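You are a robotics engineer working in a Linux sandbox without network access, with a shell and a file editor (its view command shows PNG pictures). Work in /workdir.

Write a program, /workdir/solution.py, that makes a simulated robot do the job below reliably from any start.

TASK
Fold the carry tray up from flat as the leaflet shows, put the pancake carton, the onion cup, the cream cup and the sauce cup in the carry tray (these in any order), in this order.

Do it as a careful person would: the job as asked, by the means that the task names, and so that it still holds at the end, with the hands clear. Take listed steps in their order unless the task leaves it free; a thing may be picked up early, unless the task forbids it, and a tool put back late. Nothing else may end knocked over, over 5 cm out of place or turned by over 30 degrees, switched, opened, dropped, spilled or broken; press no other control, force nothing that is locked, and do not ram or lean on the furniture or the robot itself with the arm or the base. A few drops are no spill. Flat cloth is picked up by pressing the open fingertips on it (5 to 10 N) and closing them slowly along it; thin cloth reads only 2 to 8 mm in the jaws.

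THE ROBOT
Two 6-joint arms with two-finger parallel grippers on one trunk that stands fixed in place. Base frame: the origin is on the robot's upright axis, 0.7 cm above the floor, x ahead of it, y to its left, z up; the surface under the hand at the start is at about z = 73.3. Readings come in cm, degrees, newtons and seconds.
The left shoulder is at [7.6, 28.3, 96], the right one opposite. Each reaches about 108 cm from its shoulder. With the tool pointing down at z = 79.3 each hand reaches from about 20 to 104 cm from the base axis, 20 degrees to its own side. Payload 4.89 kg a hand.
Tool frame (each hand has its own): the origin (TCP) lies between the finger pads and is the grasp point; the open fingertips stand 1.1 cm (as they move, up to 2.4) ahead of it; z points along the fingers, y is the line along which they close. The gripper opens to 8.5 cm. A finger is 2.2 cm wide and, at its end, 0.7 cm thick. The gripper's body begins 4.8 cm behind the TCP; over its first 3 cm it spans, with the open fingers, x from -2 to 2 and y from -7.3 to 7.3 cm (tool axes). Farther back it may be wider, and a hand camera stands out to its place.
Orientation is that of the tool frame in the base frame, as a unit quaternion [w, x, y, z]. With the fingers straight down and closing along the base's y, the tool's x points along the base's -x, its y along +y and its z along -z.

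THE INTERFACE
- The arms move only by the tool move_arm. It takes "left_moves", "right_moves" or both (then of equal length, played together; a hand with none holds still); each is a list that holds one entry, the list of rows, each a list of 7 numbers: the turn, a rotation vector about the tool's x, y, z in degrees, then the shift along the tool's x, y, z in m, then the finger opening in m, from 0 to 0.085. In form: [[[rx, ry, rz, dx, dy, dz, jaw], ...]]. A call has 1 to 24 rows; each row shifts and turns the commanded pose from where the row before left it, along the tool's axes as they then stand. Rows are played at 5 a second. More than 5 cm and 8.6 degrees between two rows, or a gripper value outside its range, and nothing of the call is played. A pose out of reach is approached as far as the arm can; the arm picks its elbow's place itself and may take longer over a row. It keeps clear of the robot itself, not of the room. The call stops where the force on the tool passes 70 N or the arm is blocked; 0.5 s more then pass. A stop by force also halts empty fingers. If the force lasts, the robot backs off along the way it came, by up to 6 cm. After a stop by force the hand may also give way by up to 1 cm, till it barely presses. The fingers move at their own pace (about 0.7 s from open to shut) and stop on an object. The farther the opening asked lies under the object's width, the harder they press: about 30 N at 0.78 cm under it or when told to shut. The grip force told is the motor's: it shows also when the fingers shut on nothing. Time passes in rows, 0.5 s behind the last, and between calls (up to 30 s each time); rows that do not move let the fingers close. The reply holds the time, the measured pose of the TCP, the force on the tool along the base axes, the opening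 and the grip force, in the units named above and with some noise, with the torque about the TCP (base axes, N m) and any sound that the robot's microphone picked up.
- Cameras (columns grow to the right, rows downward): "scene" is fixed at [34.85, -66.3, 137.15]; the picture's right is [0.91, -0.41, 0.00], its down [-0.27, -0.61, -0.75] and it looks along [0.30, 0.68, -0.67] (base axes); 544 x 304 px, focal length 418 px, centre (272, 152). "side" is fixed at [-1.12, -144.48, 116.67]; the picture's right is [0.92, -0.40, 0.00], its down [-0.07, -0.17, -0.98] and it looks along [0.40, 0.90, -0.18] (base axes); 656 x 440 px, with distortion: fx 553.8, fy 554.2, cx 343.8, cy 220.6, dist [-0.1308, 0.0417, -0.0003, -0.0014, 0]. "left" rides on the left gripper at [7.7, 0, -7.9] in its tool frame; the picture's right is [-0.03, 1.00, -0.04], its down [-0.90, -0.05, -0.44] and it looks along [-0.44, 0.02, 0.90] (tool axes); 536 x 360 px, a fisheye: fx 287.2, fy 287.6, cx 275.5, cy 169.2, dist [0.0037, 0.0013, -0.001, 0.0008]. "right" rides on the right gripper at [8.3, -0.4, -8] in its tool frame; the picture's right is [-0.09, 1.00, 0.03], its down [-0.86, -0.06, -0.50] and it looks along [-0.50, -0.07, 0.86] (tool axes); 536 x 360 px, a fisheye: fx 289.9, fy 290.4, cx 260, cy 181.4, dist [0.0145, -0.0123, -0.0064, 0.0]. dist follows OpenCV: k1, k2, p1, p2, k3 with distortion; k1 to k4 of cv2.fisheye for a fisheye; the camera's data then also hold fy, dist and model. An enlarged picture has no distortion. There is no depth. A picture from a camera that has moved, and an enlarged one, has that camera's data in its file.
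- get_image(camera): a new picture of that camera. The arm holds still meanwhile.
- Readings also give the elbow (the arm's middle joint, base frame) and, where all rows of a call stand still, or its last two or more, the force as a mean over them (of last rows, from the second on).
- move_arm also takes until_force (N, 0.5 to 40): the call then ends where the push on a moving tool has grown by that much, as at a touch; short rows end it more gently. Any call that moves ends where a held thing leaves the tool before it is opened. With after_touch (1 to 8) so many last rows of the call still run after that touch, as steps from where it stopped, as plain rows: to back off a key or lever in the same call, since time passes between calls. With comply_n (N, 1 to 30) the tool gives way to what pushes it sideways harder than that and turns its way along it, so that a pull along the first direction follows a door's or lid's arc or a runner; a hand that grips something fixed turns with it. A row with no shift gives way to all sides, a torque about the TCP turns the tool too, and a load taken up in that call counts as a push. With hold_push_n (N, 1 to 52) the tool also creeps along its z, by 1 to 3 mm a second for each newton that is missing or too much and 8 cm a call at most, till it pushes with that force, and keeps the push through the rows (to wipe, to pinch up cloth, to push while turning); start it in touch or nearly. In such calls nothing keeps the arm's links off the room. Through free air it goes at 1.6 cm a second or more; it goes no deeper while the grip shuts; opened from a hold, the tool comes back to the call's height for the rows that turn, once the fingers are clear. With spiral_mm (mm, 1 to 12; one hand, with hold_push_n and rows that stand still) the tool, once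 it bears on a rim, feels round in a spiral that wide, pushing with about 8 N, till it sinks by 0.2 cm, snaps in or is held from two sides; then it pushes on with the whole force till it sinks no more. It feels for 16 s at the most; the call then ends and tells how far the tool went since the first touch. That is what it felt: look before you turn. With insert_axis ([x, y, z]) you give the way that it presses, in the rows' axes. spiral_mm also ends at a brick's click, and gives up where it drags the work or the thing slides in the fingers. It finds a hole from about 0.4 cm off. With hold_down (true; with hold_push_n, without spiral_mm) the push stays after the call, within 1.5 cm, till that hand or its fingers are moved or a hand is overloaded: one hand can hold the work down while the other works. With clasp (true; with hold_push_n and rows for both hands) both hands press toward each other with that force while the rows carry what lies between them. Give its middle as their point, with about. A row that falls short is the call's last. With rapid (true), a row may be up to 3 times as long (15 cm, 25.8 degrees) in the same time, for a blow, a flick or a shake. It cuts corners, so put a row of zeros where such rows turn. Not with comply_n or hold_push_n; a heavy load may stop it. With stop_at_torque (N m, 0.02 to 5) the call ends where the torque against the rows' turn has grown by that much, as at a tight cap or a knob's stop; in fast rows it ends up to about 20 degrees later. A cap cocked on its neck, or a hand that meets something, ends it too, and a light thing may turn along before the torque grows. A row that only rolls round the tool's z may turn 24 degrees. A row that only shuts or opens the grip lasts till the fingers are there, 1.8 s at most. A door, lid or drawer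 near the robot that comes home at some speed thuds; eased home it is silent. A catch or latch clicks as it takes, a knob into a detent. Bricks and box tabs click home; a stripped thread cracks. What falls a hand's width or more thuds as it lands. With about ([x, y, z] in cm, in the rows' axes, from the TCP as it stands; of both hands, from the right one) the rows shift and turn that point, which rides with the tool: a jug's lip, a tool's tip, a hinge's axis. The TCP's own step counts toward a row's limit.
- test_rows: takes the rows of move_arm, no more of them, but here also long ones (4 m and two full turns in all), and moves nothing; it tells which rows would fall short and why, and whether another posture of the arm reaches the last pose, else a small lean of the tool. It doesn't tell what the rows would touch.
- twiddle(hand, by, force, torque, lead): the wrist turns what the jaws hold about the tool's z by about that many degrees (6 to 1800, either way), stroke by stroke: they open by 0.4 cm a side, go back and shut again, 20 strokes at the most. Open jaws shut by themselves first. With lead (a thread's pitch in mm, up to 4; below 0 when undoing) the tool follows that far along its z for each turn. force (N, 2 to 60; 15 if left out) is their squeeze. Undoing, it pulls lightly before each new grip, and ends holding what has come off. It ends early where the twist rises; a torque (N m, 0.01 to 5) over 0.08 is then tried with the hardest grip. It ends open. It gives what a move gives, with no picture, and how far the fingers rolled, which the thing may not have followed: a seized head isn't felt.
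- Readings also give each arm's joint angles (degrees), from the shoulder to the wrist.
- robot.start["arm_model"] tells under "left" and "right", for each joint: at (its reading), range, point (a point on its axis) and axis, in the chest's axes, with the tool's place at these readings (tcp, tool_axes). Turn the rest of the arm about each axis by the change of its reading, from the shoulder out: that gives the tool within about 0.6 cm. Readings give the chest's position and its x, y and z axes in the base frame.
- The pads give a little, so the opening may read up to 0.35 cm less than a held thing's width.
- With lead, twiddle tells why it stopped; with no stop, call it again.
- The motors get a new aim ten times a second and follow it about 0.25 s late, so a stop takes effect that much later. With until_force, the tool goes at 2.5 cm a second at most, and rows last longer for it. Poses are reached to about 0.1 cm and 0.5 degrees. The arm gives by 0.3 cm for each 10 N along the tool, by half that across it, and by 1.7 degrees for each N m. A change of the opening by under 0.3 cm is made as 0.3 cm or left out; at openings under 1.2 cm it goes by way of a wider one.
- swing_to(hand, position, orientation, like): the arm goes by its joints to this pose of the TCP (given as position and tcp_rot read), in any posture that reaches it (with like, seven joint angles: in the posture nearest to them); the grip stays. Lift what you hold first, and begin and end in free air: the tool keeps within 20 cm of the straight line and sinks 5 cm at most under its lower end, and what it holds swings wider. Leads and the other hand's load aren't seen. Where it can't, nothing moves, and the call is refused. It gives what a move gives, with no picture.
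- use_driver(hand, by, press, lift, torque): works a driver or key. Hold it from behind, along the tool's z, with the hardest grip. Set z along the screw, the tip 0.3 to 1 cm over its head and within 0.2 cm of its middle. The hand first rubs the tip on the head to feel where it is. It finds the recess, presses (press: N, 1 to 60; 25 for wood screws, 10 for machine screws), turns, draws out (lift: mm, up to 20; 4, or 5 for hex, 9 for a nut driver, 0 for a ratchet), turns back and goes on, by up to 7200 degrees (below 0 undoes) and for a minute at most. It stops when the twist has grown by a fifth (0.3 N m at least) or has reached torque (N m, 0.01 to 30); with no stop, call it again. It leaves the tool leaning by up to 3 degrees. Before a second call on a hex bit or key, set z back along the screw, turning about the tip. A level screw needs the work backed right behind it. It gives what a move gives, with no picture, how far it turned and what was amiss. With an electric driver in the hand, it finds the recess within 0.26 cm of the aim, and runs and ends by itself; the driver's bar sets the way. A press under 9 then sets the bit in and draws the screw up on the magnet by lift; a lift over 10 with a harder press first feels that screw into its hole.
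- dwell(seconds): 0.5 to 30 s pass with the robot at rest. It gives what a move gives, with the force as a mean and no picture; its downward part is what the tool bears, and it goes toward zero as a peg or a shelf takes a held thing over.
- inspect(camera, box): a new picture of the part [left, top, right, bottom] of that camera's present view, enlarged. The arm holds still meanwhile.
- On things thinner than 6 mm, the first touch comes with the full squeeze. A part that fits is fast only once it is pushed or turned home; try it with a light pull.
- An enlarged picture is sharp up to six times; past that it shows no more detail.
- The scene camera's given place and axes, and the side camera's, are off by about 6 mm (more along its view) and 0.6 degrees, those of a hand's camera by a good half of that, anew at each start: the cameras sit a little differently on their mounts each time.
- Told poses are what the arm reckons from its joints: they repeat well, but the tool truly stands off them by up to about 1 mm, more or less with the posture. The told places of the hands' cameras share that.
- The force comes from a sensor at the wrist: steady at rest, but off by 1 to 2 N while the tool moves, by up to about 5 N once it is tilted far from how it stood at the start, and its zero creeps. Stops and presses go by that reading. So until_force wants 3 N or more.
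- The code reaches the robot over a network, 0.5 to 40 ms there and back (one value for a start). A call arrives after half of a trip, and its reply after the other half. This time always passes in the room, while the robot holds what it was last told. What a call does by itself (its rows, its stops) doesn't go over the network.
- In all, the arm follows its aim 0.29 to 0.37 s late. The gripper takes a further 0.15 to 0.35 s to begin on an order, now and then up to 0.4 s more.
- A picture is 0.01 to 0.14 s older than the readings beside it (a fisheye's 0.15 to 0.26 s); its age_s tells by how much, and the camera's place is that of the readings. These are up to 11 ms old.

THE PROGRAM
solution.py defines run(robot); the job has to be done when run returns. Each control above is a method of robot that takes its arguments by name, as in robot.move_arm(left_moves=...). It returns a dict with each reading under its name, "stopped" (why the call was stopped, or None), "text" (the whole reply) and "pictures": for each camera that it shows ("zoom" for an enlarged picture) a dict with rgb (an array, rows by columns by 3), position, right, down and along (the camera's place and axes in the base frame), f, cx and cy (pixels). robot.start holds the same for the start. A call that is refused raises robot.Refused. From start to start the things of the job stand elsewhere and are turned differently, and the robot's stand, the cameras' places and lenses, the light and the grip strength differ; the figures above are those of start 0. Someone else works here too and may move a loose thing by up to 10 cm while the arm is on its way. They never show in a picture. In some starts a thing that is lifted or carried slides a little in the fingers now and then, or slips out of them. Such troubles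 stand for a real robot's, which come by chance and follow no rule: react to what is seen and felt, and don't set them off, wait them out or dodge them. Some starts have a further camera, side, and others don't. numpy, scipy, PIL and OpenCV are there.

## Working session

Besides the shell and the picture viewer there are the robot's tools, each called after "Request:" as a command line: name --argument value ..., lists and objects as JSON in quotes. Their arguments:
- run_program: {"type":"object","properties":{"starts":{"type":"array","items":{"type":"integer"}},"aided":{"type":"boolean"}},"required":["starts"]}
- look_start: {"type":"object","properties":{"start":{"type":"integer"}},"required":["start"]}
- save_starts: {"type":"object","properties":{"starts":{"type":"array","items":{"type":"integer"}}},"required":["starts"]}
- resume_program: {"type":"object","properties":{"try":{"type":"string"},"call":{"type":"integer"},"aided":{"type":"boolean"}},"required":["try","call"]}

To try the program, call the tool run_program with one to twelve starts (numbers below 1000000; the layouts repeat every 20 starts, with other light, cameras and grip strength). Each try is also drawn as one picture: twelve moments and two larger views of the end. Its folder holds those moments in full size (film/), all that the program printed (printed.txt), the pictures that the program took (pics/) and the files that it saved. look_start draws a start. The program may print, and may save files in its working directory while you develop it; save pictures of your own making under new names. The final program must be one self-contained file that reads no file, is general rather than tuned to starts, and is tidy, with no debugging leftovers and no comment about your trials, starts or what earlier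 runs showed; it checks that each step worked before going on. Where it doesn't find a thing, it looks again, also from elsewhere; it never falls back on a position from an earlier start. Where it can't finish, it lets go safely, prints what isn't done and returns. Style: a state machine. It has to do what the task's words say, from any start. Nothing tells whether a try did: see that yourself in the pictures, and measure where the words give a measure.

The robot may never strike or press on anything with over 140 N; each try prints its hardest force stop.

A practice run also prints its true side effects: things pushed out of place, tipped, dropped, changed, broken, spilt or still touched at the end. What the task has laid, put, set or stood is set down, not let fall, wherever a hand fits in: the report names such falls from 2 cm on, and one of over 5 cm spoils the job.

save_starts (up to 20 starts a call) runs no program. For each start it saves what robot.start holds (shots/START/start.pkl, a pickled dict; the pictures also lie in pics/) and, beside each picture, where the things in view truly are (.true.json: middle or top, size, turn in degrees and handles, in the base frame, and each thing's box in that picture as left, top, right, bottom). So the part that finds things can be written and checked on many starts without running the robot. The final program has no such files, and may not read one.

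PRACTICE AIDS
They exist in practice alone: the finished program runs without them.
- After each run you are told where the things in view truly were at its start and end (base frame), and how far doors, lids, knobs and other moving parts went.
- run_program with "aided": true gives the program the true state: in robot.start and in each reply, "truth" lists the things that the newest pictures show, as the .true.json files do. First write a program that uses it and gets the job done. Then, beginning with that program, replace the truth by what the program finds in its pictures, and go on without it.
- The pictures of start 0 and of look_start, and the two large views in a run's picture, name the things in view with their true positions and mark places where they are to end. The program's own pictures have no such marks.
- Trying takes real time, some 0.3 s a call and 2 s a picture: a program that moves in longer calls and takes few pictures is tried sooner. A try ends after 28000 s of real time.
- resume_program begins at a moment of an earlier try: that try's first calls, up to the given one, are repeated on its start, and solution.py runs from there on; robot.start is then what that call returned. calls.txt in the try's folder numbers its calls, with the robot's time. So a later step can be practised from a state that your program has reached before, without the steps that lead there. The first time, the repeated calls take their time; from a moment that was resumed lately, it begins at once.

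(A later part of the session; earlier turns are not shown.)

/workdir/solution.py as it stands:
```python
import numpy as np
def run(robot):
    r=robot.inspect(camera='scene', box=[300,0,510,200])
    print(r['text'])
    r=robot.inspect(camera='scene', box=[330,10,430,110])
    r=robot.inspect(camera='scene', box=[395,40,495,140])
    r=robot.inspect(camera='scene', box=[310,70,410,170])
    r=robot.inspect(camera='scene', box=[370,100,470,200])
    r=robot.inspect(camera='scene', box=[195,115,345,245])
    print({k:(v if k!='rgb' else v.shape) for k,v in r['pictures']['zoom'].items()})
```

Request:
run_program --starts '[14]' --aided true

```text
start 14: the program ran to its end; ended at 0 s after 6 calls; force stops 0; side effects: none; picture: runs/002_start14/film.png
truly, at the start (base frame, cm): carry tray middle [65.6, 3.4, 74.3], turned -84.0 degrees; pancake carton middle [49.9, 36.2, 76.0], turned -79.0 degrees; carry tray inside top [65.9, 3.4, 74.4], turned -84.0 degrees; onion cup middle [66.9, 37.4, 75.9], turned -71.0 degrees; cream cup middle [64.6, -25.7, 75.9], turned -60.0 degrees; sauce cup middle [73.1, -27.7, 75.9], turned -96.0 degrees; carry tray right front ear middle [57.6, -10.2, 74.3], turned to 0.0 degrees (shut 90.0, open 0.0); carry tray left inner wall middle [63.6, 21.6, 74.3], turned to 0.0 degrees (shut 90.0, open 0.0); carry tray right inner wall middle [67.5, -14.9, 74.3], turned to 0.0 degrees (shut 90.0, open 0.0); carry tray right wall top middle [67.2, -12.0, 74.3], turned to 0.0 degrees (shut 90.0, open 0.0); carry tray right outer wall middle [66.9, -9.1, 74.3], turned to 0.0 degrees (shut 90.0, open 0.0); carry tray left wall top middle [63.9, 18.8, 74.3], turned to 0.0 degrees (shut 90.0, open 0.0); carry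 tray left outer wall middle [64.2, 15.8, 74.3], turned to 0.0 degrees (shut 90.0, open 0.0); carry tray front wall middle [56.1, 2.3, 74.3], turned to 0.0 degrees (shut 90.0, open 0.0); carry tray right back ear middle [76.3, -8.2, 74.3], turned to 0.0 degrees (shut 90.0, open 0.0); carry tray left front ear middle [54.9, 14.9, 74.3], turned to 0.0 degrees (shut 90.0, open 0.0)
truly, at the end (base frame, cm): carry tray middle [65.6, 3.4, 74.3], turned -84.0 degrees; pancake carton middle [49.9, 36.2, 76.0], turned -79.0 degrees; carry tray inside top [65.9, 3.4, 74.4], turned -84.0 degrees; onion cup middle [66.9, 37.4, 75.9], turned -71.0 degrees; cream cup middle [64.6, -25.7, 75.9], turned -60.0 degrees; sauce cup middle [73.1, -27.7, 75.9], turned -96.0 degrees; carry tray right front ear middle [57.6, -10.2, 74.3], turned to 0.0 degrees (shut 90.0, open 0.0); carry tray left inner wall middle [63.6, 21.6, 74.3], turned to 0.0 degrees (shut 90.0, open 0.0); carry tray right inner wall middle [67.5, -14.9, 74.3], turned to 0.0 degrees (shut 90.0, open 0.0); carry tray right wall top middle [67.2, -12.0, 74.3], turned to 0.0 degrees (shut 90.0, open 0.0); carry tray right outer wall middle [66.9, -9.1, 74.3], turned to 0.0 degrees (shut 90.0, open 0.0); carry tray left wall top middle [63.9, 18.8, 74.3], turned to 0.0 degrees (shut 90.0, open 0.0); carry tray left outer wall middle [64.2, 15.8, 74.3], turned to 0.0 degrees (shut 90.0, open 0.0); carry tray front wall middle [56.1, 2.3, 74.3], turned to 0.0 degrees (shut 90.0, open 0.0); carry tray right back ear middle [76.3, -8.2, 74.3], turned to 0.0 degrees (shut 90.0, open 0.0); carry tray left front ear middle [54.9, 14.9, 74.3], turned to 0.0 degrees (shut 90.0, open 0.0)
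truly, parts that move: carry tray right front ear turns from 90 (shut) to 0 (open) degrees: 0 at the start, 0 to 0 on the way, 0 at the end; carry tray left inner wall turns from 90 (shut) to 0 (open) degrees: 0 at the start, 0 to 0 on the way, 0 at the end; carry tray right inner wall turns from 90 (shut) to 0 (open) degrees: 0 at the start, 0 to 0 on the way, 0 at the end; carry tray right wall top turns from 90 (shut) to 0 (open) degrees: 0 at the start, 0 to 0 on the way, 0 at the end; carry tray right outer wall turns from 90 (shut) to 0 (open) degrees: 0 at the start, 0 to 0 on the way, 0 at the end; carry tray left wall top turns from 90 (shut) to 0 (open) degrees: 0 at the start, 0 to 0 on the way, 0 at the end; carry tray left outer wall turns from 90 (shut) to 0 (open) degrees: 0 at the start, 0 to 0 on the way, 0 at the end; carry tray front wall turns from 90 (shut) to 0 (open) degrees: 0 at the start, 0 to 0 on the way, 0 at the end
1.52 times; it has an f, cx and cy of its own
{'position': array([ 49.3 , -67.91, 135.5 ]), 'right': array([ 0.9725, -0.2329,  0.    ]), 'down': array([-0.1386, -0.5788, -0.8036]), 'along': array([ 0.1872,  0.7815, -0.5951]), 'f': 908.8, 'cx': 276.7, 'cy': 86.5, 'age_s': 0.062, 'rgb': (304, 544, 3)}
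```

```bash
cd /workdir; ls runs/002_start14 runs/002_start14/*/; python3 -c "
import cv2,glob,numpy as np
f=sorted(glob.glob('runs/002_start14/pics/*zoom*.png'));print(f)
ims=[cv2.imread(x) for x in f]
print([i.shape for i in ims])
cv2.imwrite('tmp/a.png',cv2.resize(np.vstack([np.hstack(ims[i*2:i*2+2]) for i in range(3)]),None,fx=1.5,fy=1.5,interpolation=cv2.INTER_CUBIC))"
```

```text
runs/002_start14:
calls.txt
film
film.png
pics
printed.txt
solution.py

runs/002_start14/film/:
00_0s.png
01_0s.png
02_0s.png
03_0s.png
04_0s.png
05_0s.png
06_0s.png
07_0s.png
08_0s.png
09_0s.png
10_0s.png
11_0s.png

runs/002_start14/pics/:
000_left.json
000_left.png
000_right.json
000_right.png
000_scene.json
000_scene.png
000_side.json
000_side.png
001_zoom.json
001_zoom.png
002_zoom.json
002_zoom.png
003_zoom.json
003_zoom.png
004_zoom.json
004_zoom.png
005_zoom.json
005_zoom.png
006_zoom.json
006_zoom.png
['runs/002_start14/pics/001_zoom.png', 'runs/002_start14/pics/002_zoom.png', 'runs/002_start14/pics/003_zoom.png', 'runs/002_start14/pics/004_zoom.png', 'runs/002_start14/pics/005_zoom.png', 'runs/002_start14/pics/006_zoom.png']
[(304, 544, 3), (304, 544, 3), (304, 544, 3), (304, 544, 3), (304, 544, 3), (304, 544, 3)]
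```

View /workdir/tmp/a.png

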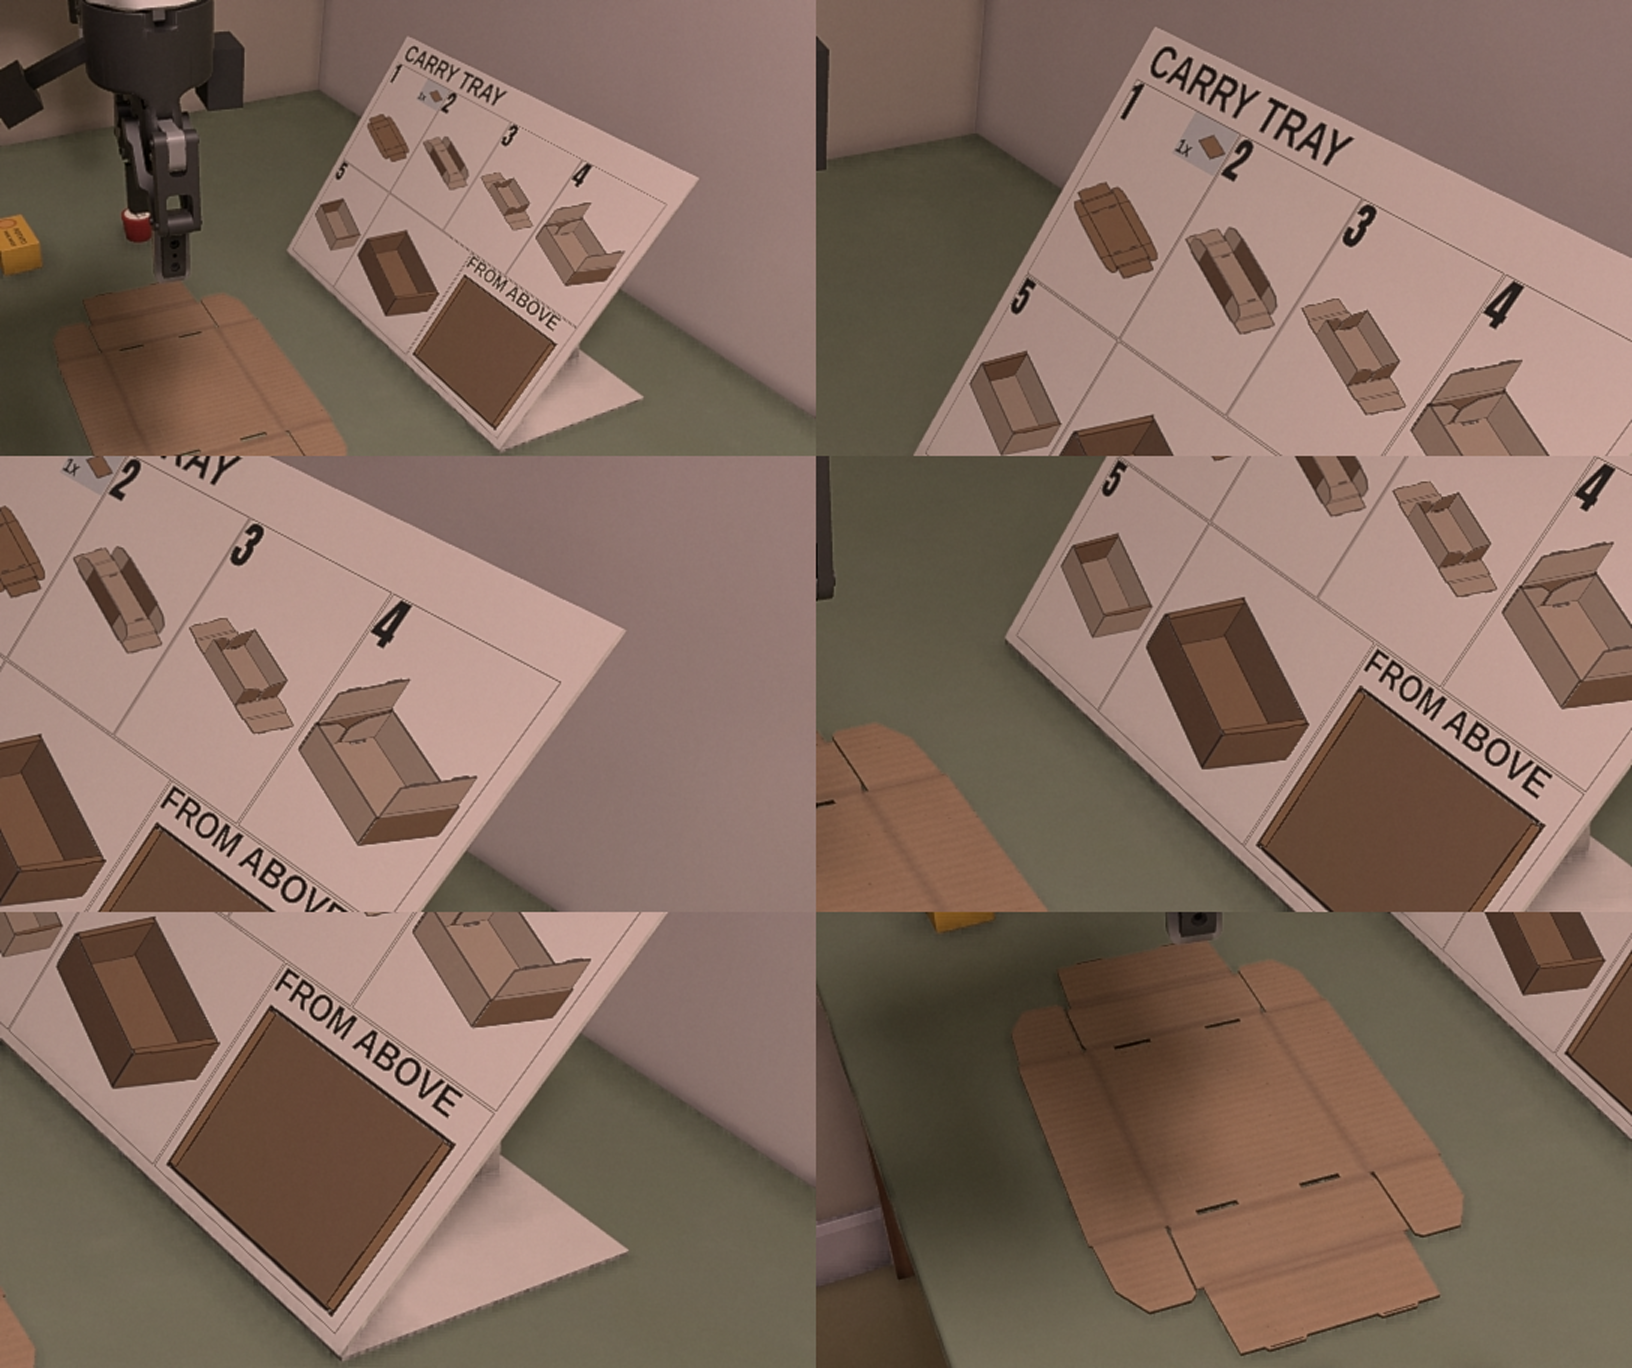

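```bash
cd /workdir; cat > tools_truth.py <<'EOF'
import pickle, json, numpy as np, glob
def load(s):
    d=pickle.load(open(f'/workdir/shots/{s}/start.pkl','rb'))
    th={}
    for c in d['pictures']:
        for t in json.load(open(f'/workdir/shots/{s}/pics/000_{c}.true.json'))['things']: th[t['name']]=t
    return d,th
EOF
python3 -c "
from tools_truth import *
np.set_printoptions(precision=2,suppress=True,linewidth=200)
for s in range(20):
    d,th=load(s)
    c=np.array(th['carry tray']['centre'])
    L=np.array(th['carry tray left inner wall']['centre'])-np.array(th['carry tray right inner wall']['centre']); L/=np.linalg.norm(L)
    R=np.array([[L[1],-L[0],0],L,[0,0,1]])
    f=lambda p:(R@(np.array(p)-c))[:2]
    print(s,th['carry tray']['size'],'inside',f(th['carry tray inside']['top']),th['carry tray inside']['size'])
    if s<3:
      for n,t in th.items():
        if 'pivot' in t: print('   ',n,'c',f(t['centre']),'p',f(t['pivot']),[f(h) for h in t.get('handles',[])],t['now'])
    else:
      print('     ',' '.join(k+':'+str(np.abs(f(t['pivot'])))+str(np.abs(f(t['centre']))) for k in ['front wall','ear','outer','top','inner'] for t in [t for n,t in th.items() if k in n][:1]), set(t['now'] for t in th.values() if 'now' in t))
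"
python3 -c "
import cv2,numpy as np
im=cv2.imread('/workdir/runs/002_start14/pics/001_zoom.png')
src=np.float32([[407,37],[698,178],[500,451],[287,251]])/1.5
H=cv2.getPerspectiveTransform(src,np.float32([[0,0],[1260,0],[1260,890],[0,890]]))
cv2.imwrite('/workdir/tmp/a.png',cv2.warpPerspective(im,H,(1260,890),flags=cv2.INTER_CUBIC))"
```

```text
0 [20.8, 15.3, 0.3] inside [ 0.41 -0.06] [16.4, 12.7]
    carry tray right front ear c [-10.18 -13.52] p [-10.38 -10.08] [array([ -9.71, -16.54])] 0.0
    carry tray right wall top c [  0.03 -16.05] p [ -0.  -15.6] [] 0.0
    carry tray right outer wall c [ -0.04 -13.09] p [ -0.04 -10.49] [] 0.0
    carry tray right inner wall c [  0.05 -18.87] p [  0.01 -16.36] [array([ -0.05, -20.67])] 0.0
    carry tray front wall c [-10.31  -0.04] p [-7.71 -0.04] [] 0.0
    carry tray right back ear c [ 10.17 -13.55] p [ 10.38 -10.18] [array([  9.66, -16.59])] 0.0
    carry tray back wall c [10.27 -0.05] p [ 7.67 -0.05] [] 0.0
    carry tray left inner wall c [ 0.05 18.83] p [ 0.05 16.23] [array([ 0.02, 20.58])] 0.0
    carry tray left back ear c [10.15 13.43] p [10.38 10.08] [array([ 9.67, 16.45])] 0.0
    carry tray left front ear c [-10.12  13.42] p [-10.33  10.05] [array([-9.61, 16.46])] 0.0
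1 [19.5, 13.7, 0.3] inside [ 0.3  -0.04] [15.1, 11.0]
    carry tray right inner wall c [ -0.05 -18.38] p [ -0.09 -15.85] [array([ -0.01, -20.21])] 0.0
    carry tray right wall top c [ -0.03 -15.46] p [  0.02 -15.16] [] 0.0
    carry tray right front ear c [ -9.41 -12.58] p [-9.67 -9.51] [array([ -8.89, -15.28])] 0.0
    carry tray right outer wall c [ -0.01 -12.53] p [-0.01 -9.8 ] [] 0.0
    carry tray left inner wall c [-0.05 18.4 ] p [-0.03 15.77] [array([ 0.01, 20.21])] 0.0
    carry tray left wall top c [-0.07 15.47] p [-0.03 15.06] [] 0.0
    carry tray right back ear c [  9.38 -12.58] p [ 9.63 -9.49] [array([  8.9 , -15.24])] 0.0
    carry tray left outer wall c [-0.01 12.43] p [-0.   9.7] [] 0.0
    carry tray left front ear c [-9.4  12.48] p [-9.65  9.39] [array([-8.91, 15.14])] 0.0
    carry tray front wall c [-9.6  -0.02] p [-6.87 -0.01] [] 0.0
2 [21.4, 15.0, 0.3] inside [ 0.41 -0.05] [17.0, 12.3]
    carry tray left front ear c [-9.99 13.65] p [-10.2   10.31] [array([-9.52, 16.58])] 0.0
    carry tray left inner wall c [-0.02 19.05] p [-0.03 16.49] [array([-0.01, 20.76])] 0.0
    carry tray left wall top c [-0.04 16.18] p [ 0.04 15.82] [] 0.0
    carry tray left outer wall c [ 0.02 13.26] p [ 0.01 10.7 ] [] 0.0
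    carry tray left back ear c [ 9.91 13.67] p [10.15 10.36] [array([ 9.44, 16.63])] 0.0
    carry tray right inner wall c [ -0.02 -19.15] p [ -0.   -16.58] [array([ -0.03, -20.86])] 0.0
    carry tray front wall c [-10.07  -0.02] p [-7.5  -0.03] [] 0.0
    carry tray right wall top c [  0.01 -16.27] p [  0.02 -15.95] [] 0.0
    carry tray right front ear c [ -9.95 -13.76] p [-10.19 -10.46] [array([ -9.47, -16.72])] 0.0
    carry tray right outer wall c [ -0.06 -13.35] p [ -0.04 -10.79] [] 0.0
3 [19.4, 15.0, 0.3] inside [ 0.39 -0.09] [15.0, 12.3]
      ear:[10.    9.32][ 9.83 12.64] outer:[0.07 9.65][ 0.01 12.2 ] top:[ 0.06 14.68][ 0.09 14.99] inner:[ 0.   15.38][ 0.06 17.85] {0.0}
4 [20.9, 15.4, 0.3] inside [0.42 0.07] [16.5, 12.7]
      front wall:[7.68 0.01][10.35  0.01] ear:[10.41 10.06][10.14 13.53] outer:[ 0.02 10.49][ 0.05 13.07] top:[ 0.02 15.73][ 0.02 16.09] inner:[ 0.07 16.37][ 0.04 18.97] {0.0}
5 [21.4, 15.6, 0.3] inside [ 0.42 -0.07] [17.0, 12.9]
      front wall:[7.8 0. ][10.46  0.08] ear:[10.55 10.38][10.3  13.77] outer:[ 0.02 10.66][ 0.01 13.38] top:[ 0.01 15.96][ 0.03 16.32] inner:[ 0.04 16.74][ 0.01 19.32] {0.0}
6 [18.6, 15.6, 0.3] inside [0.4  0.01] [14.2, 12.9]
      front wall:[7.8  0.07][10.3   0.02] ear:[10.36  8.92][10.12 12.43] outer:[0.04 9.3 ][ 0.  11.8] top:[ 0.06 14.2 ][ 0.05 14.6 ] inner:[ 0.04 14.9 ][ 0.  17.4] {0.0}
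7 [19.0, 16.1, 0.3] inside [ 0.5 -0. ] [14.6, 13.5]
      front wall:[8. 0.][10.5   0.01] ear:[10.63  9.15][10.41 12.69] outer:[0.01 9.5 ][ 0.01 12.  ] top:[ 0.09 14.44][ 0.11 14.8 ] inner:[ 0.13 15.16][ 0.07 17.58] {0.0}
8 [20.5, 14.6, 0.3] inside [0.45 0.03] [16.1, 11.9]
      front wall:[7.26 0.06][9.95 0.  ] ear:[9.95 9.95][ 9.75 13.19] outer:[ 0.07 10.22][ 0.13 12.91] top:[ 0.09 15.56][ 0.03 15.86] inner:[ 0.05 16.22][ 0.07 18.78] {0.0}
9 [20.0, 15.1, 0.3] inside [0.41 0.  ] [15.6, 12.4]
      front wall:[7.54 0.01][10.02  0.01] ear:[10.14  9.67][ 9.88 13.04] outer:[ 0.09 10.04][ 0.07 12.52] top:[ 0.02 15.09][ 0.05 15.4 ] inner:[ 0.07 15.72][ 0.05 18.19] {0.0}
10 [20.1, 15.7, 0.3] inside [ 0.4  -0.08] [15.7, 13.0]
      ear:[10.33  9.71][10.19 13.21] outer:[ 0.   10.11][ 0.01 12.51] top:[ 0.02 14.91][ 0.   15.21] inner:[ 0.01 15.51][ 0.   17.81] {0.0}
11 [20.0, 14.7, 0.3] inside [ 0.42 -0.02] [15.6, 12.0]
      front wall:[7.36 0.03][9.98 0.06] ear:[10.1  9.7][ 9.82 12.96] outer:[ 0.   10.05][ 0.04 12.67] top:[ 0.   15.22][ 0.02 15.64] inner:[ 0.03 15.92][ 0.07 18.54] {0.0}
12 [17.8, 13.5, 0.3] inside [0.3 0. ] [13.4, 10.8]
      ear:[9.4 8.6][ 9.2 11.6] outer:[0. 9.][ 0.  11.5] top:[ 0. 14.][ 0.  14.4] inner:[ 0.  14.6][ 0.  17.1] {0.0}
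13 [20.0, 14.6, 0.3] inside [ 0.39 -0.07] [15.5, 11.9]
      front wall:[7.3  0.02][9.75 0.08] ear:[9.84 9.59][ 9.68 12.87] outer:[0.04 9.95][ 0.02 12.48] top:[ 0.02 14.91][ 0.03 15.21] inner:[ 0.01 15.52][ 0.01 17.95] {0.0}
14 [19.7, 13.7, 0.3] inside [ 0.3  -0.03] [15.3, 11.1]
      front wall:[6.95 0.06][9.56 0.08] ear:[9.68 9.63][ 9.4  12.67] outer:[0.06 9.95][ 0.04 12.57] top:[ 0.01 15.18][ 0.05 15.48] inner:[ 0.02 15.79][ 0.06 18.31] {0.0}
15 [18.4, 16.3, 0.3] inside [0.51 0.05] [14.0, 13.6]
      ear:[10.89  8.85][10.62 12.48] outer:[0.03 9.18][ 0.07 11.77] top:[ 0.02 14.4 ][ 0.01 14.71] inner:[ 0.   15.03][ 0.05 17.62] {0.0}
16 [20.4, 15.0, 0.3] inside [ 0.41 -0.03] [15.9, 12.4]
      front wall:[7.49 0.02][10.15  0.08] ear:[10.26  9.85][10.05 13.3 ] outer:[ 0.05 10.25][ 0.01 12.87] top:[ 0.03 15.5 ][ 0.03 15.81] inner:[ 0.06 16.22][ 0.03 18.78] {0.0}
17 [20.2, 15.4, 0.3] inside [0.41 0.03] [15.8, 12.8]
      ear:[10.24  9.75][ 9.98 13.19] outer:[ 0.06 10.06][ 0.01 12.49] top:[ 0.02 14.9 ][ 0.02 15.21] inner:[ 0.02 15.53][ 0.05 17.93] {0.0}
18 [19.7, 14.5, 0.3] inside [0.4  0.01] [15.2, 11.8]
      ear:[9.94 9.48][ 9.75 12.67] outer:[0.03 9.8 ][ 0.06 12.41] top:[ 0.09 14.91][ 0.08 15.31] inner:[ 0.07 15.61][ 0.   18.11] {0.0}
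19 [19.9, 14.9, 0.3] inside [ 0.4  -0.01] [15.5, 12.2]
      front wall:[7.5 0. ][9.9  0.04] ear:[10.07  9.64][ 9.82 12.94] outer:[ 0.06 10.  ][ 0.03 12.5 ] top:[ 0.09 14.9 ][ 0.09 15.3 ] inner:[ 0.08 15.6 ][ 0.05 18.  ] {0.0}
```

View /workdir/runs/002_start14/film.png

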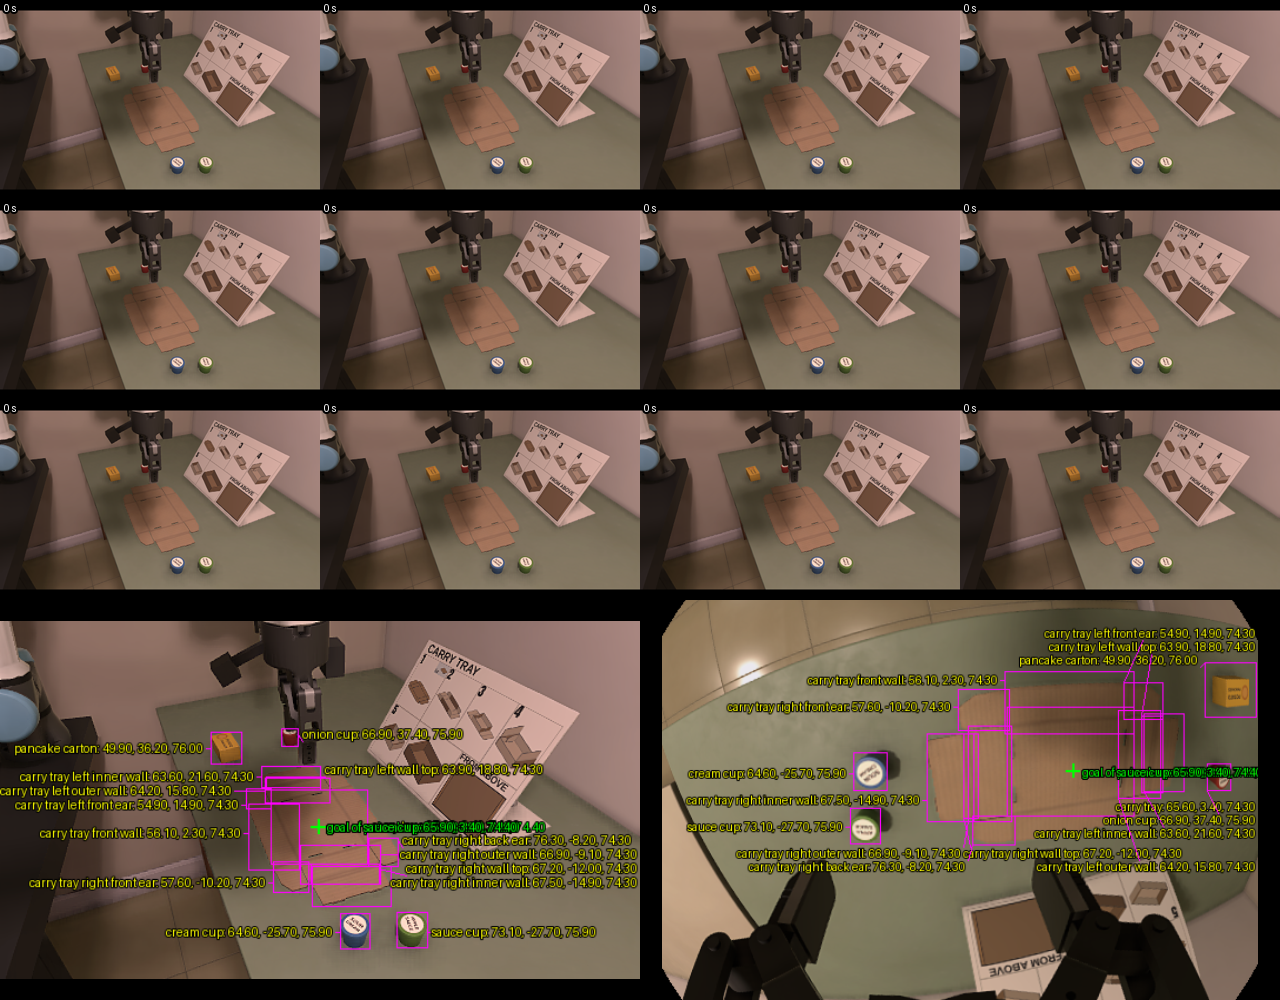

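```bash
cd /workdir; mkdir -p dev; cat > dev/lib.py <<'EOF'
import time
import numpy as np
import cv2
from scipy.spatial.transform import Rotation as Rot
np.set_printoptions(precision=2, suppress=True, linewidth=200)
HANDS = ('left', 'right')
DOWN = np.diag([-1.0, 1.0, -1.0])
def rot(axis, deg):
    return Rot.from_euler(axis, deg, degrees=True).as_matrix()
def qmat(q):
    return Rot.from_quat([q[1], q[2], q[3], q[0]]).as_matrix()
class Arms:
    def __init__(s, robot):
        s.robot = robot; s.last = robot.start
        s.cmd = {h: s.measured(h) for h in HANDS}
        s.jaw = {h: min(8.5, max(0, s.last[h + '_gripper_width'])) for h in HANDS}
        for h in HANDS:
            if s.jaw[h] < 0.3: s.jaw[h] = 0
    def measured(s, h):
        return np.array(s.last[h + '_position'], float), qmat(s.last[h + '_tcp_rot'])
    def force(s, h):
        return np.array(s.last[h + '_contact_force'], float)
    def sync(s, h):
        s.cmd[h] = s.measured(h)
    def go(s, step=3.0, turn=7.0, rest=0, opts={}, **paths):
        """paths: hand -> list of (p, R, jaw), equal length"""
        n = max(len(v) for v in paths.values())
        rows = {h: [] for h in paths}; poses = {h: [] for h in paths}
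        cur = {h: s.cmd[h] for h in paths}; jaw = dict(s.jaw)
        for i in range(n):
            tg = {h: v[min(i, len(v) - 1)] for h, v in paths.items()}
            rv = {h: Rot.from_matrix(cur[h][1].T @ tg[h][1]).as_rotvec() for h in paths}
            k = max(1, *(int(np.ceil(max(np.linalg.norm(tg[h][0] - cur[h][0]) / step, np.degrees(np.linalg.norm(rv[h])) / turn) - 1e-6)) for h in paths))
            for h in paths:
                p, R = cur[h]; d = (tg[h][0] - p) / k
                if len(tg[h]) > 2: jaw[h] = tg[h][2]
                dR = Rot.from_rotvec(rv[h] / k).as_matrix()
                for j in range(k):
                    rows[h].append([*map(float, np.degrees(rv[h] / k)), *map(float, R.T @ d / 100), jaw[h] / 100])
                    p = p + d; R = R @ dR
                    poses[h].append((p, R))
                cur[h] = (p, R)
        for h in paths:
            rows[h] += [[0, 0, 0, 0, 0, 0, jaw[h] / 100]] * rest; poses[h] += [cur[h]] * rest
        m = len(rows[h])
        for i in range(0, m, 24):
            s.last = s.robot.move_arm(**{h + '_moves': [rows[h][i:i + 24]] for h in paths}, **opts)
            for h in paths:
                s.cmd[h] = poses[h][min(m, i + 24) - 1]; s.jaw[h] = rows[h][min(m, i + 24) - 1][6] * 100
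            if s.last['stopped']:
                print('STOPPED', s.last['stopped'])
                for h in paths: s.sync(h)
                return False
        return True
TH = {}
def note(r):
    t = r.get('truth')
    if t is None: return
    if isinstance(t, dict): t = t['things']
    for x in t: TH[x['name']] = dict(x)
    return {x['name']: x for x in t}
SH = {'front wall':'F','back wall':'B','left front ear':'lfe','left back ear':'lbe','right front ear':'rfe','right back ear':'rbe','left outer wall':'LO','left wall top':'LT','left inner wall':'LI','right outer wall':'RO','right wall top':'RT','right inner wall':'RI'}
def angles(r):
    t = note(r) or {}
    s = ' '.join('%s=%.0f' % (v, t['carry tray ' + k]['now']) for k, v in SH.items() if 'carry tray ' + k in t)
    if 'carry tray' in t: s += ' tray %s %s t%s' % (t['carry tray']['centre'], t['carry tray']['yaw'], t['carry tray']['tilt'])
    return s
class Tray:
    def __init__(s, c, yaw, a, b, h):
        s.c = np.array(c, float); s.R = rot('z', yaw); s.a, s.b, s.h = a, b, h
    def w(s, p): return s.c + s.R @ np.array(p, float)
    def l(s, p): return s.R.T @ (np.array(p, float) - s.c)
    def pose(s, p, R, jaw=0, at=(0, 0, 2.4)):
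        Rw = s.R @ R
        return s.w(p) - Rw @ np.array(at, float), Rw, jaw
    def tip(s, A, h, at=(0, 0, 2.4)):
        p, R = A.measured(h)
        return s.l(p + R @ np.array(at, float))
def show(A, T, tag=''):
    print('%-14s t=%.0f' % (tag, A.last['time']), ' '.join('%s %s F%s' % (h[0], T.tip(A, h), np.round(T.R.T @ A.force(h), 1)) for h in HANDS), '|', angles(A.last))
EOF
cat > dev/e1.py <<'EOF'
def run(robot):
    A = Arms(robot); print(type(robot.start['truth'])); print(angles(robot.start))
    T = Tray([52.5, 0, 74.3], -1, 7.8, 9.3, 5.0)
    RL = rot('x', -30) @ DOWN; RR = rot('x', 0) @ DOWN
    t0=time.time()
    A.go(left=[T.pose([0, 6, 4], RL)], right=[T.pose([-T.a - T.h - 2.5, -4, 3], RR)], rest=2)
    print(time.time()-t0, list(A.last), list(A.last['pictures'])); print(A.last['text']); print(A.cmd)
    show(A, T)
    A.go(left=[T.pose([0, 6, -1], RL)], step=0.3, opts=dict(until_force=5)); show(A, T, 'touch L'); print(A.last['text'])
    A.go(right=[T.pose([-T.a - T.h - 2.5, -4, -1], RR)], step=0.3, opts=dict(until_force=4)); show(A, T, 'touch R')
    A.last = robot.dwell(seconds=0.5); show(A, T, 'dwell')
    for i in range(5):
        p, R = A.cmd['right']; A.go(right=[(p + [0, 0, 0.05], R)], rest=2); show(A, T, 'up')
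    p, R = A.cmd['left']; A.go(left=[(p - [0, 0, 0.25], R)], rest=2); show(A, T, 'press')
    robot.inspect(camera='right', box=[170, 200, 370, 360])
    robot.inspect(camera='side', box=[220, 160, 440, 320])
    p, R = A.cmd['right']; A.go(right=[(p + T.R @ [2.5, 0, 0], R)], step=0.15, opts=dict(until_force=4)); show(A, T, 'edge')
    robot.inspect(camera='right', box=[170, 200, 370, 360])
    p0, R = A.cmd['right']
    for th in [3, 6, 10, 15, 20, 30, 40, 50]:
        r = T.h - 0.03
        A.go(right=[(p0 + T.R @ [T.h - r * np.cos(np.radians(th)), 0, r * np.sin(np.radians(th))], R)], step=0.3, rest=2); show(A, T, 'arc %d' % th)
    robot.inspect(camera='side', box=[220, 160, 440, 320])
    print(time.time()-t0)
EOF
cat dev/lib.py dev/e1.py > solution.py
```

```text
(no output)
```

Request:
run_program --starts '[6]' --aided true

```text
start 6: the program ran to its end; ended at 34 s after 23 calls; force stops 0; side effects: carry is still touched; picture: runs/003_start6/film.png
truly, at the start (base frame, cm): carry tray middle [52.5, 0.0, 74.4], turned -91.0 degrees; pancake carton middle [45.8, 33.5, 76.3], turned 147.0 degrees; carry tray inside top [52.9, 0.0, 74.6], turned -91.0 degrees; onion cup middle [57.8, 34.6, 75.9], turned -116.0 degrees; cream cup middle [45.4, -27.5, 75.9], turned -41.0 degrees; sauce cup middle [64.7, -25.7, 75.9], turned -94.0 degrees; carry tray right inner wall middle [52.2, -17.4, 74.4], turned to 0.0 degrees (shut 90.0, open 0.0); carry tray right wall top middle [52.2, -14.6, 74.4], turned to 0.0 degrees (shut 90.0, open 0.0); carry tray right back ear middle [62.4, -12.6, 74.4], turned to 0.0 degrees (shut 90.0, open 0.0); carry tray right outer wall middle [52.3, -11.8, 74.4], turned to 0.0 degrees (shut 90.0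, open 0.0); carry tray right front ear middle [42.1, -12.2, 74.4], turned to 0.0 degrees (shut 90.0, open 0.0); carry tray back wall middle [62.8, -0.1, 74.4], turned to 0.0 degrees (shut 90.0, open 0.0); carry tray left inner wall middle [52.8, 17.4, 74.4], turned to 0.0 degrees (shut 90.0, open 0.0); carry tray left wall top middle [52.7, 14.7, 74.4], turned to 0.0 degrees (shut 90.0, open 0.0); carry tray front wall middle [42.2, 0.2, 74.4], turned to 0.0 degrees (shut 90.0, open 0.0); carry tray left back ear middle [62.9, 12.3, 74.4], turned to 0.0 degrees (shut 90.0, open 0.0)
truly, at the end (base frame, cm): carry tray middle [52.8, 0.1, 74.4], turned -90.0 degrees; pancake carton middle [45.8, 33.5, 76.3], turned 147.0 degrees; carry tray inside top [53.2, 0.1, 74.6], turned -90.0 degrees; onion cup middle [57.8, 34.6, 75.9], turned -116.0 degrees; cream cup middle [45.4, -27.5, 75.9], turned -41.0 degrees; sauce cup middle [64.7, -25.7, 75.9], turned -94.0 degrees; carry tray left outer wall middle [52.8, 11.9, 74.4], turned to 0.0 degrees (shut 90.0, open 0.0); carry tray front wall middle [42.5, 0.1, 74.4], turned to 0.0 degrees (shut 90.0, open 0.0); carry tray left wall top middle [52.8, 14.7, 74.4], turned to -0.0 degrees (shut 90.0, open 0.0); carry tray left inner wall middle [52.7, 17.5, 74.4], turned to -0.0 degrees (shut 90.0, open 0.0); carry tray right front ear middle [42.7, -12.4, 74.4], turned to 0.0 degrees (shut 90.0, open 0.0); carry tray left front ear middle [42.6, 12.5, 74.4], turned to 0.0 degrees (shut 90.0, open 0.0); carry tray left back ear middle [62.9, 12.6, 74.4], turned to 0.0 degrees (shut 90.0, open 0.0); carry tray back wall middle [63.1, 0.1, 74.4], turned to 0.0 degrees (shut 90.0, open 0.0); carry tray right outer wall middle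 [52.8, -11.7, 74.4], turned to 0.0 degrees (shut 90.0, open 0.0); carry tray right wall top middle [52.8, -14.5, 74.4], turned to -0.0 degrees (shut 90.0, open 0.0)
truly, parts that move: carry tray right inner wall turns from 90 (shut) to 0 (open) degrees: 0 at the start, 0 to 0 on the way, 0 at the end; carry tray right wall top turns from 90 (shut) to 0 (open) degrees: 0 at the start, 0 to 0 on the way, -0 at the end; carry tray right back ear turns from 90 (shut) to 0 (open) degrees: 0 at the start, 0 to 0 on the way, 0 at the end; carry tray right outer wall turns from 90 (shut) to 0 (open) degrees: 0 at the start, 0 to 0 on the way, 0 at the end; carry tray right front ear turns from 90 (shut) to 0 (open) degrees: 0 at the start, 0 to 0 on the way, 0 at the end; carry tray back wall turns from 90 (shut) to 0 (open) degrees: 0 at the start, 0 to 0 on the way, 0 at the end; carry tray left inner wall turns from 90 (shut) to 0 (open) degrees: 0 at the start, 0 to 0 on the way, -0 at the end; carry tray left wall top turns from 90 (shut) to 0 (open) degrees: 0 at the start, 0 to 0 on the way, -0 at the end
-0 LI=-0 RO=0 RT=-0 tray [52.5, 0.0, 74.4] -91.0 t0
up             t=16 l [0.01 6.05 0.45] F[-0.7 -0.6  0.3] r [-15.31  -4.02   0.18] F[ 0.3  0.1 -0.4] | F=0 B=-0 lfe=0 lbe=0 rfe=0 LO=0 LT=-0 LI=-0 RO=0 RT=-0 tray [52.5, 0.0, 74.4] -91.0 t0
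up             t=17 l [0.01 6.05 0.45] F[-0.7 -0.5  0.5] r [-15.32  -4.02   0.18] F[ 0.3  0.3 -0.4] | F=0 B=-0 lfe=0 lbe=0 rfe=0 LO=0 LT=-0 LI=-0 RO=0 RT=-0 tray [52.5, 0.0, 74.4] -91.0 t0
press          t=19 l [0.01 6.05 0.39] F[-2.  -0.7  5.2] r [-15.32  -4.02   0.18] F[-0.   0.2 -0.3] | F=0 B=-0 lfe=0 lbe=0 rfe=0 LO=0 LT=-0 LI=-0 RO=0 RT=-0 tray [52.5, 0.0, 74.4] -91.0 t0
STOPPED stopped in row 14 (right hand): the force on the tool changed by as much as was asked; the commanded pose now lies on the row's line, as far along as the tool got
edge           t=22 l [0.09 6.11 0.45] F[-0.6  0.1  1.1] r [-13.57  -4.08   0.19] F[-0.1 -0.1 -0.4] | F=0 B=0 lfe=0 lbe=0 rfe=0 LO=0 LT=-0 LI=-0 RO=0 RT=-0 tray [52.8, 0.1, 74.4] -90.0 t0
arc 3          t=23 l [0.09 6.1  0.45] F[-1.   0.2  0.6] r [-13.59  -4.09   0.51] F[-0.1 -0.2 -0.6] | F=0 B=0 lfe=0 lbe=0 rfe=0 LO=0 LT=-0 LI=-0 RO=0 RT=-0 tray [52.8, 0.1, 74.4] -90.0 t0
arc 6          t=25 l [0.09 6.1  0.45] F[-1.3 -0.1  0.7] r [-13.6   -4.11   0.69] F[ 0.2  0.2 -0.6] | F=0 B=0 lfe=0 lbe=0 rfe=0 LO=0 LT=-0 LI=-0 RO=0 RT=-0 tray [52.8, 0.1, 74.4] -90.0 t0
arc 10         t=26 l [0.09 6.1  0.45] F[-0.9 -0.3  0.6] r [-13.47  -4.05   1.13] F[ 0.3 -0.5 -1. ] | F=0 B=0 lfe=0 lbe=0 rfe=0 LO=0 LT=-0 LI=-0 RO=0 RT=-0 tray [52.8, 0.1, 74.4] -90.0 t0
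arc 15         t=28 l [0.09 6.1  0.45] F[-0.9 -0.3  0.8] r [-13.39  -4.06   1.51] F[ 0.1 -0.1 -1. ] | F=0 B=0 lfe=0 lbe=0 rfe=0 LO=0 LT=-0 LI=-0 RO=0 RT=-0 tray [52.8, 0.1, 74.4] -90.0 t0
arc 20         t=29 l [0.09 6.1  0.45] F[-1.  -0.3  0.9] r [-13.26  -4.08   1.92] F[ 0.2  0.5 -0.8] | F=0 B=0 lfe=0 lbe=0 rfe=0 LO=0 LT=-0 LI=-0 RO=0 RT=-0 tray [52.8, 0.1, 74.4] -90.0 t0
arc 30         t=31 l [0.09 6.1  0.45] F[-1.1 -0.4  0.9] r [-12.95  -4.04   2.75] F[-0.1  0.3 -0.8] | F=0 B=0 lfe=0 lbe=0 rfe=0 LO=0 LT=-0 LI=-0 RO=0 RT=-0 tray [52.8, 0.1, 74.4] -90.0 t0
arc 40         t=32 l [0.09 6.1  0.45] F[-1.  -0.   0.9] r [-12.44  -4.07   3.42] F[ 0.2 -0.1 -1. ] | F=0 B=0 lfe=0 lbe=0 rfe=0 LO=0 LT=-0 LI=-0 RO=0 RT=-0 tray [52.8, 0.1, 74.4] -90.0 t0
arc 50         t=34 l [0.09 6.1  0.45] F[-1.  -0.2  0.8] r [-11.83  -4.07   4.07] F[ 0.1  0.1 -0.9] | F=0 B=0 lfe=0 lbe=0 rfe=0 LO=0 LT=-0 LI=-0 RO=0 RT=-0 tray [52.8, 0.1, 74.4] -90.0 t0
43.17416000366211
```

```bash
cd /workdir; head -c 4200 runs/003_start6/printed.txt | cut -c1-330 | sed 's/| F=.*//' ; cat > mont.py <<'EOF'
import sys,cv2,glob,numpy as np
# usage: mont.py cols scale files...
cols=int(sys.argv[1]); sc=float(sys.argv[2]); f=sys.argv[3:]
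ims=[cv2.imread(x) for x in f]
H=max(i.shape[0] for i in ims); W=max(i.shape[1] for i in ims)
out=np.zeros((H*((len(ims)+cols-1)//cols),W*cols,3),np.uint8)
for k,i in enumerate(ims):
    i=np.clip(i*min(2.0,max(1,200/np.percentile(i,98))),0,255).astype(np.uint8)
    cv2.putText(i,f[k].split('/')[-1][:-4],(3,14),0,0.5,(0,255,255),1)
    out[k//cols*H:k//cols*H+i.shape[0],k%cols*W:k%cols*W+i.shape[1]]=i
cv2.imwrite('/workdir/tmp/a.png',cv2.resize(out,None,fx=sc,fy=sc,interpolation=cv2.INTER_AREA))
EOF
python3 mont.py 2 1 runs/003_start6/pics/*zoom.png; ls runs/003_start6/pics | head -20
```

```text
<class 'list'>
F=0 B=0 lbe=0 rfe=0 rbe=0 LT=0 LI=0 RO=0 RT=0 RI=0 tray [52.5, 0.0, 74.4] -91.0 t0
2.838022470474243 ['stopped', 'text', 'time', 'left_position', 'left_tcp_rot', 'left_contact_force', 'left_mean force', 'left_moment', 'left_gripper_width', 'left_grip_force', 'left_joint angles', 'left_elbow', 'right_position', 'right_tcp_rot', 'right_contact_force', 'right_mean force', 'right_moment', 'right_gripper_width', 'r
time: 3.5
left_position: [52.62, 7.17, 80.44]
left_tcp_rot: [-0.002, 0.008, 0.966, -0.258]
left_contact_force: [-0.9, -0.2, -0.2]
left_mean force: [-0.71, -0.58, -0.3]
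left_moment: [0.01, -0.12, 0.1]
left_gripper_width: 0.0
left_grip_force: 18.8
left_joint angles: [11.0, 27.5, 0.0, 120.6, 153.7, 60.6, 11.5]
left_elbow: [25.1, 37.61, 133.69]
right_position: [37.13, -3.77, 79.7]
right_tcp_rot: [-0.001, 0.009, 1.0, -0.001]
right_contact_force: [0.6, -0.3, -0.2]
right_mean force: [0.37, -0.03, -0.45]
right_moment: [0.06, 0.1, 0.0]
right_gripper_width: 0.0
right_grip_force: 18.7
right_joint angles: [35.1, 20.3, 0.0, 124.2, 144.5, 90.0, 36.1]
right_elbow: [17.71, -33.0, 135.9]
left joints allow a turn about the tool's z of: [180.0, -160.0]
right joints allow a turn about the tool's z of: [140.0, -210.0]
chest position: [0.01, -0.01, 96.0]
chest axes: [[1.0, 0.0, 0.0], [0.0, 1.0, 0.0], [0.0, 0.0, 1.0]]
{'left': (array([52.63,  7.2 , 80.38]), array([[-1.  ,  0.02, -0.01],
       [ 0.02,  0.87, -0.5 ],
       [-0.  , -0.5 , -0.87]])), 'right': (array([37.13, -3.73, 79.7 ]), array([[-1.  ,  0.02,  0.  ],
       [ 0.02,  1.  ,  0.  ],
       [ 0.  ,  0.  , -1.  ]]))}
               t=4 l [-0.    5.97  4.06] F[-0.9 -0.2 -0.2] r [-15.31  -4.04   3.  ] F[ 0.6 -0.3 -0.2] 
STOPPED stopped in row 15 (left hand): the force on the tool changed by as much as was asked; the commanded pose now lies on the row's line, as far along as the tool got
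touch L        t=7 l [0.01 6.05 0.43] F[-0.4 -0.7  1.3] r [-15.31  -4.04   3.  ] F[ 0.6 -0.2 -0.7] 
time: 7.0
left_position: [52.64, 7.25, 76.81]
left_tcp_rot: [-0.003, 0.009, 0.966, -0.259]
left_contact_force: [-0.4, -0.7, 1.3]
left_moment: [0.12, -0.13, 0.09]
left_gripper_width: 0.0
left_grip_force: 18.8
left_joint angles: [10.9, 32.5, 0.0, 120.9, 159.0, 60.5, 11.3]
left_elbow: [28.3, 37.01, 131.88]
right_position: [37.13, -3.77, 79.7]
right_tcp_rot: [-0.001, 0.009, 1.0, -0.001]
right_contact_force: [0.6, -0.2, -0.7]
right_moment: [0.04, 0.1, -0.01]
right_gripper_width: 0.0
right_grip_force: 18.7
right_joint angles: [35.1, 20.3, 0.0, 124.2, 144.4, 90.0, 36.1]
right_elbow: [17.71, -33.0, 135.9]
left joints allow a turn about the tool's z of: [180.0, -160.0]
chest position: [0.01, -0.01, 96.0]
chest axes: [[1.0, 0.0, 0.0], [0.0, 1.0, 0.0], [0.0, 0.0, 1.0]]
stopped in row 15 (left hand): the force on the tool changed by as much as was asked; the commanded pose now lies on the row's line, as far along as the tool got
STOPPED stopped in row 13 (right hand): the force on the tool changed by as much as was asked; the commanded pose now lies on the row's line, as far along as the tool got
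touch R        t=10 l [0.   6.05 0.44] F[-1.  -0.7  0.6] r [-15.32  -4.04  -0.02] F[0.6 0.4 0.2] 
dwell          t=11 l [0.01 6.05 0.45] F[-0.9 -0.7  0.5] r [-15.32  -4.04  -0.02] F[0.2 0.  0.1] 
up             t=12 l [0.01 6.05 0.45] F[-0.9 -0.6  0.7] r [-15.32  -4.04  -0.02] F[0.8 0.3 0.1] 
up             t=14 l [0.02 6.05 0.45] F[-0.9 -0.6  0.4] r [-15.32  -4.04   0.08] F[ 0.7 -0.2 -0.2] 
000_left.json
000_left.png
000_right.json
000_right.png
000_scene.json
000_scene.png
000_side.json
000_side.png
014_zoom.json
014_zoom.png
015_zoom.json
015_zoom.png
017_zoom.json
017_zoom.png
028_zoom.json
028_zoom.png
```

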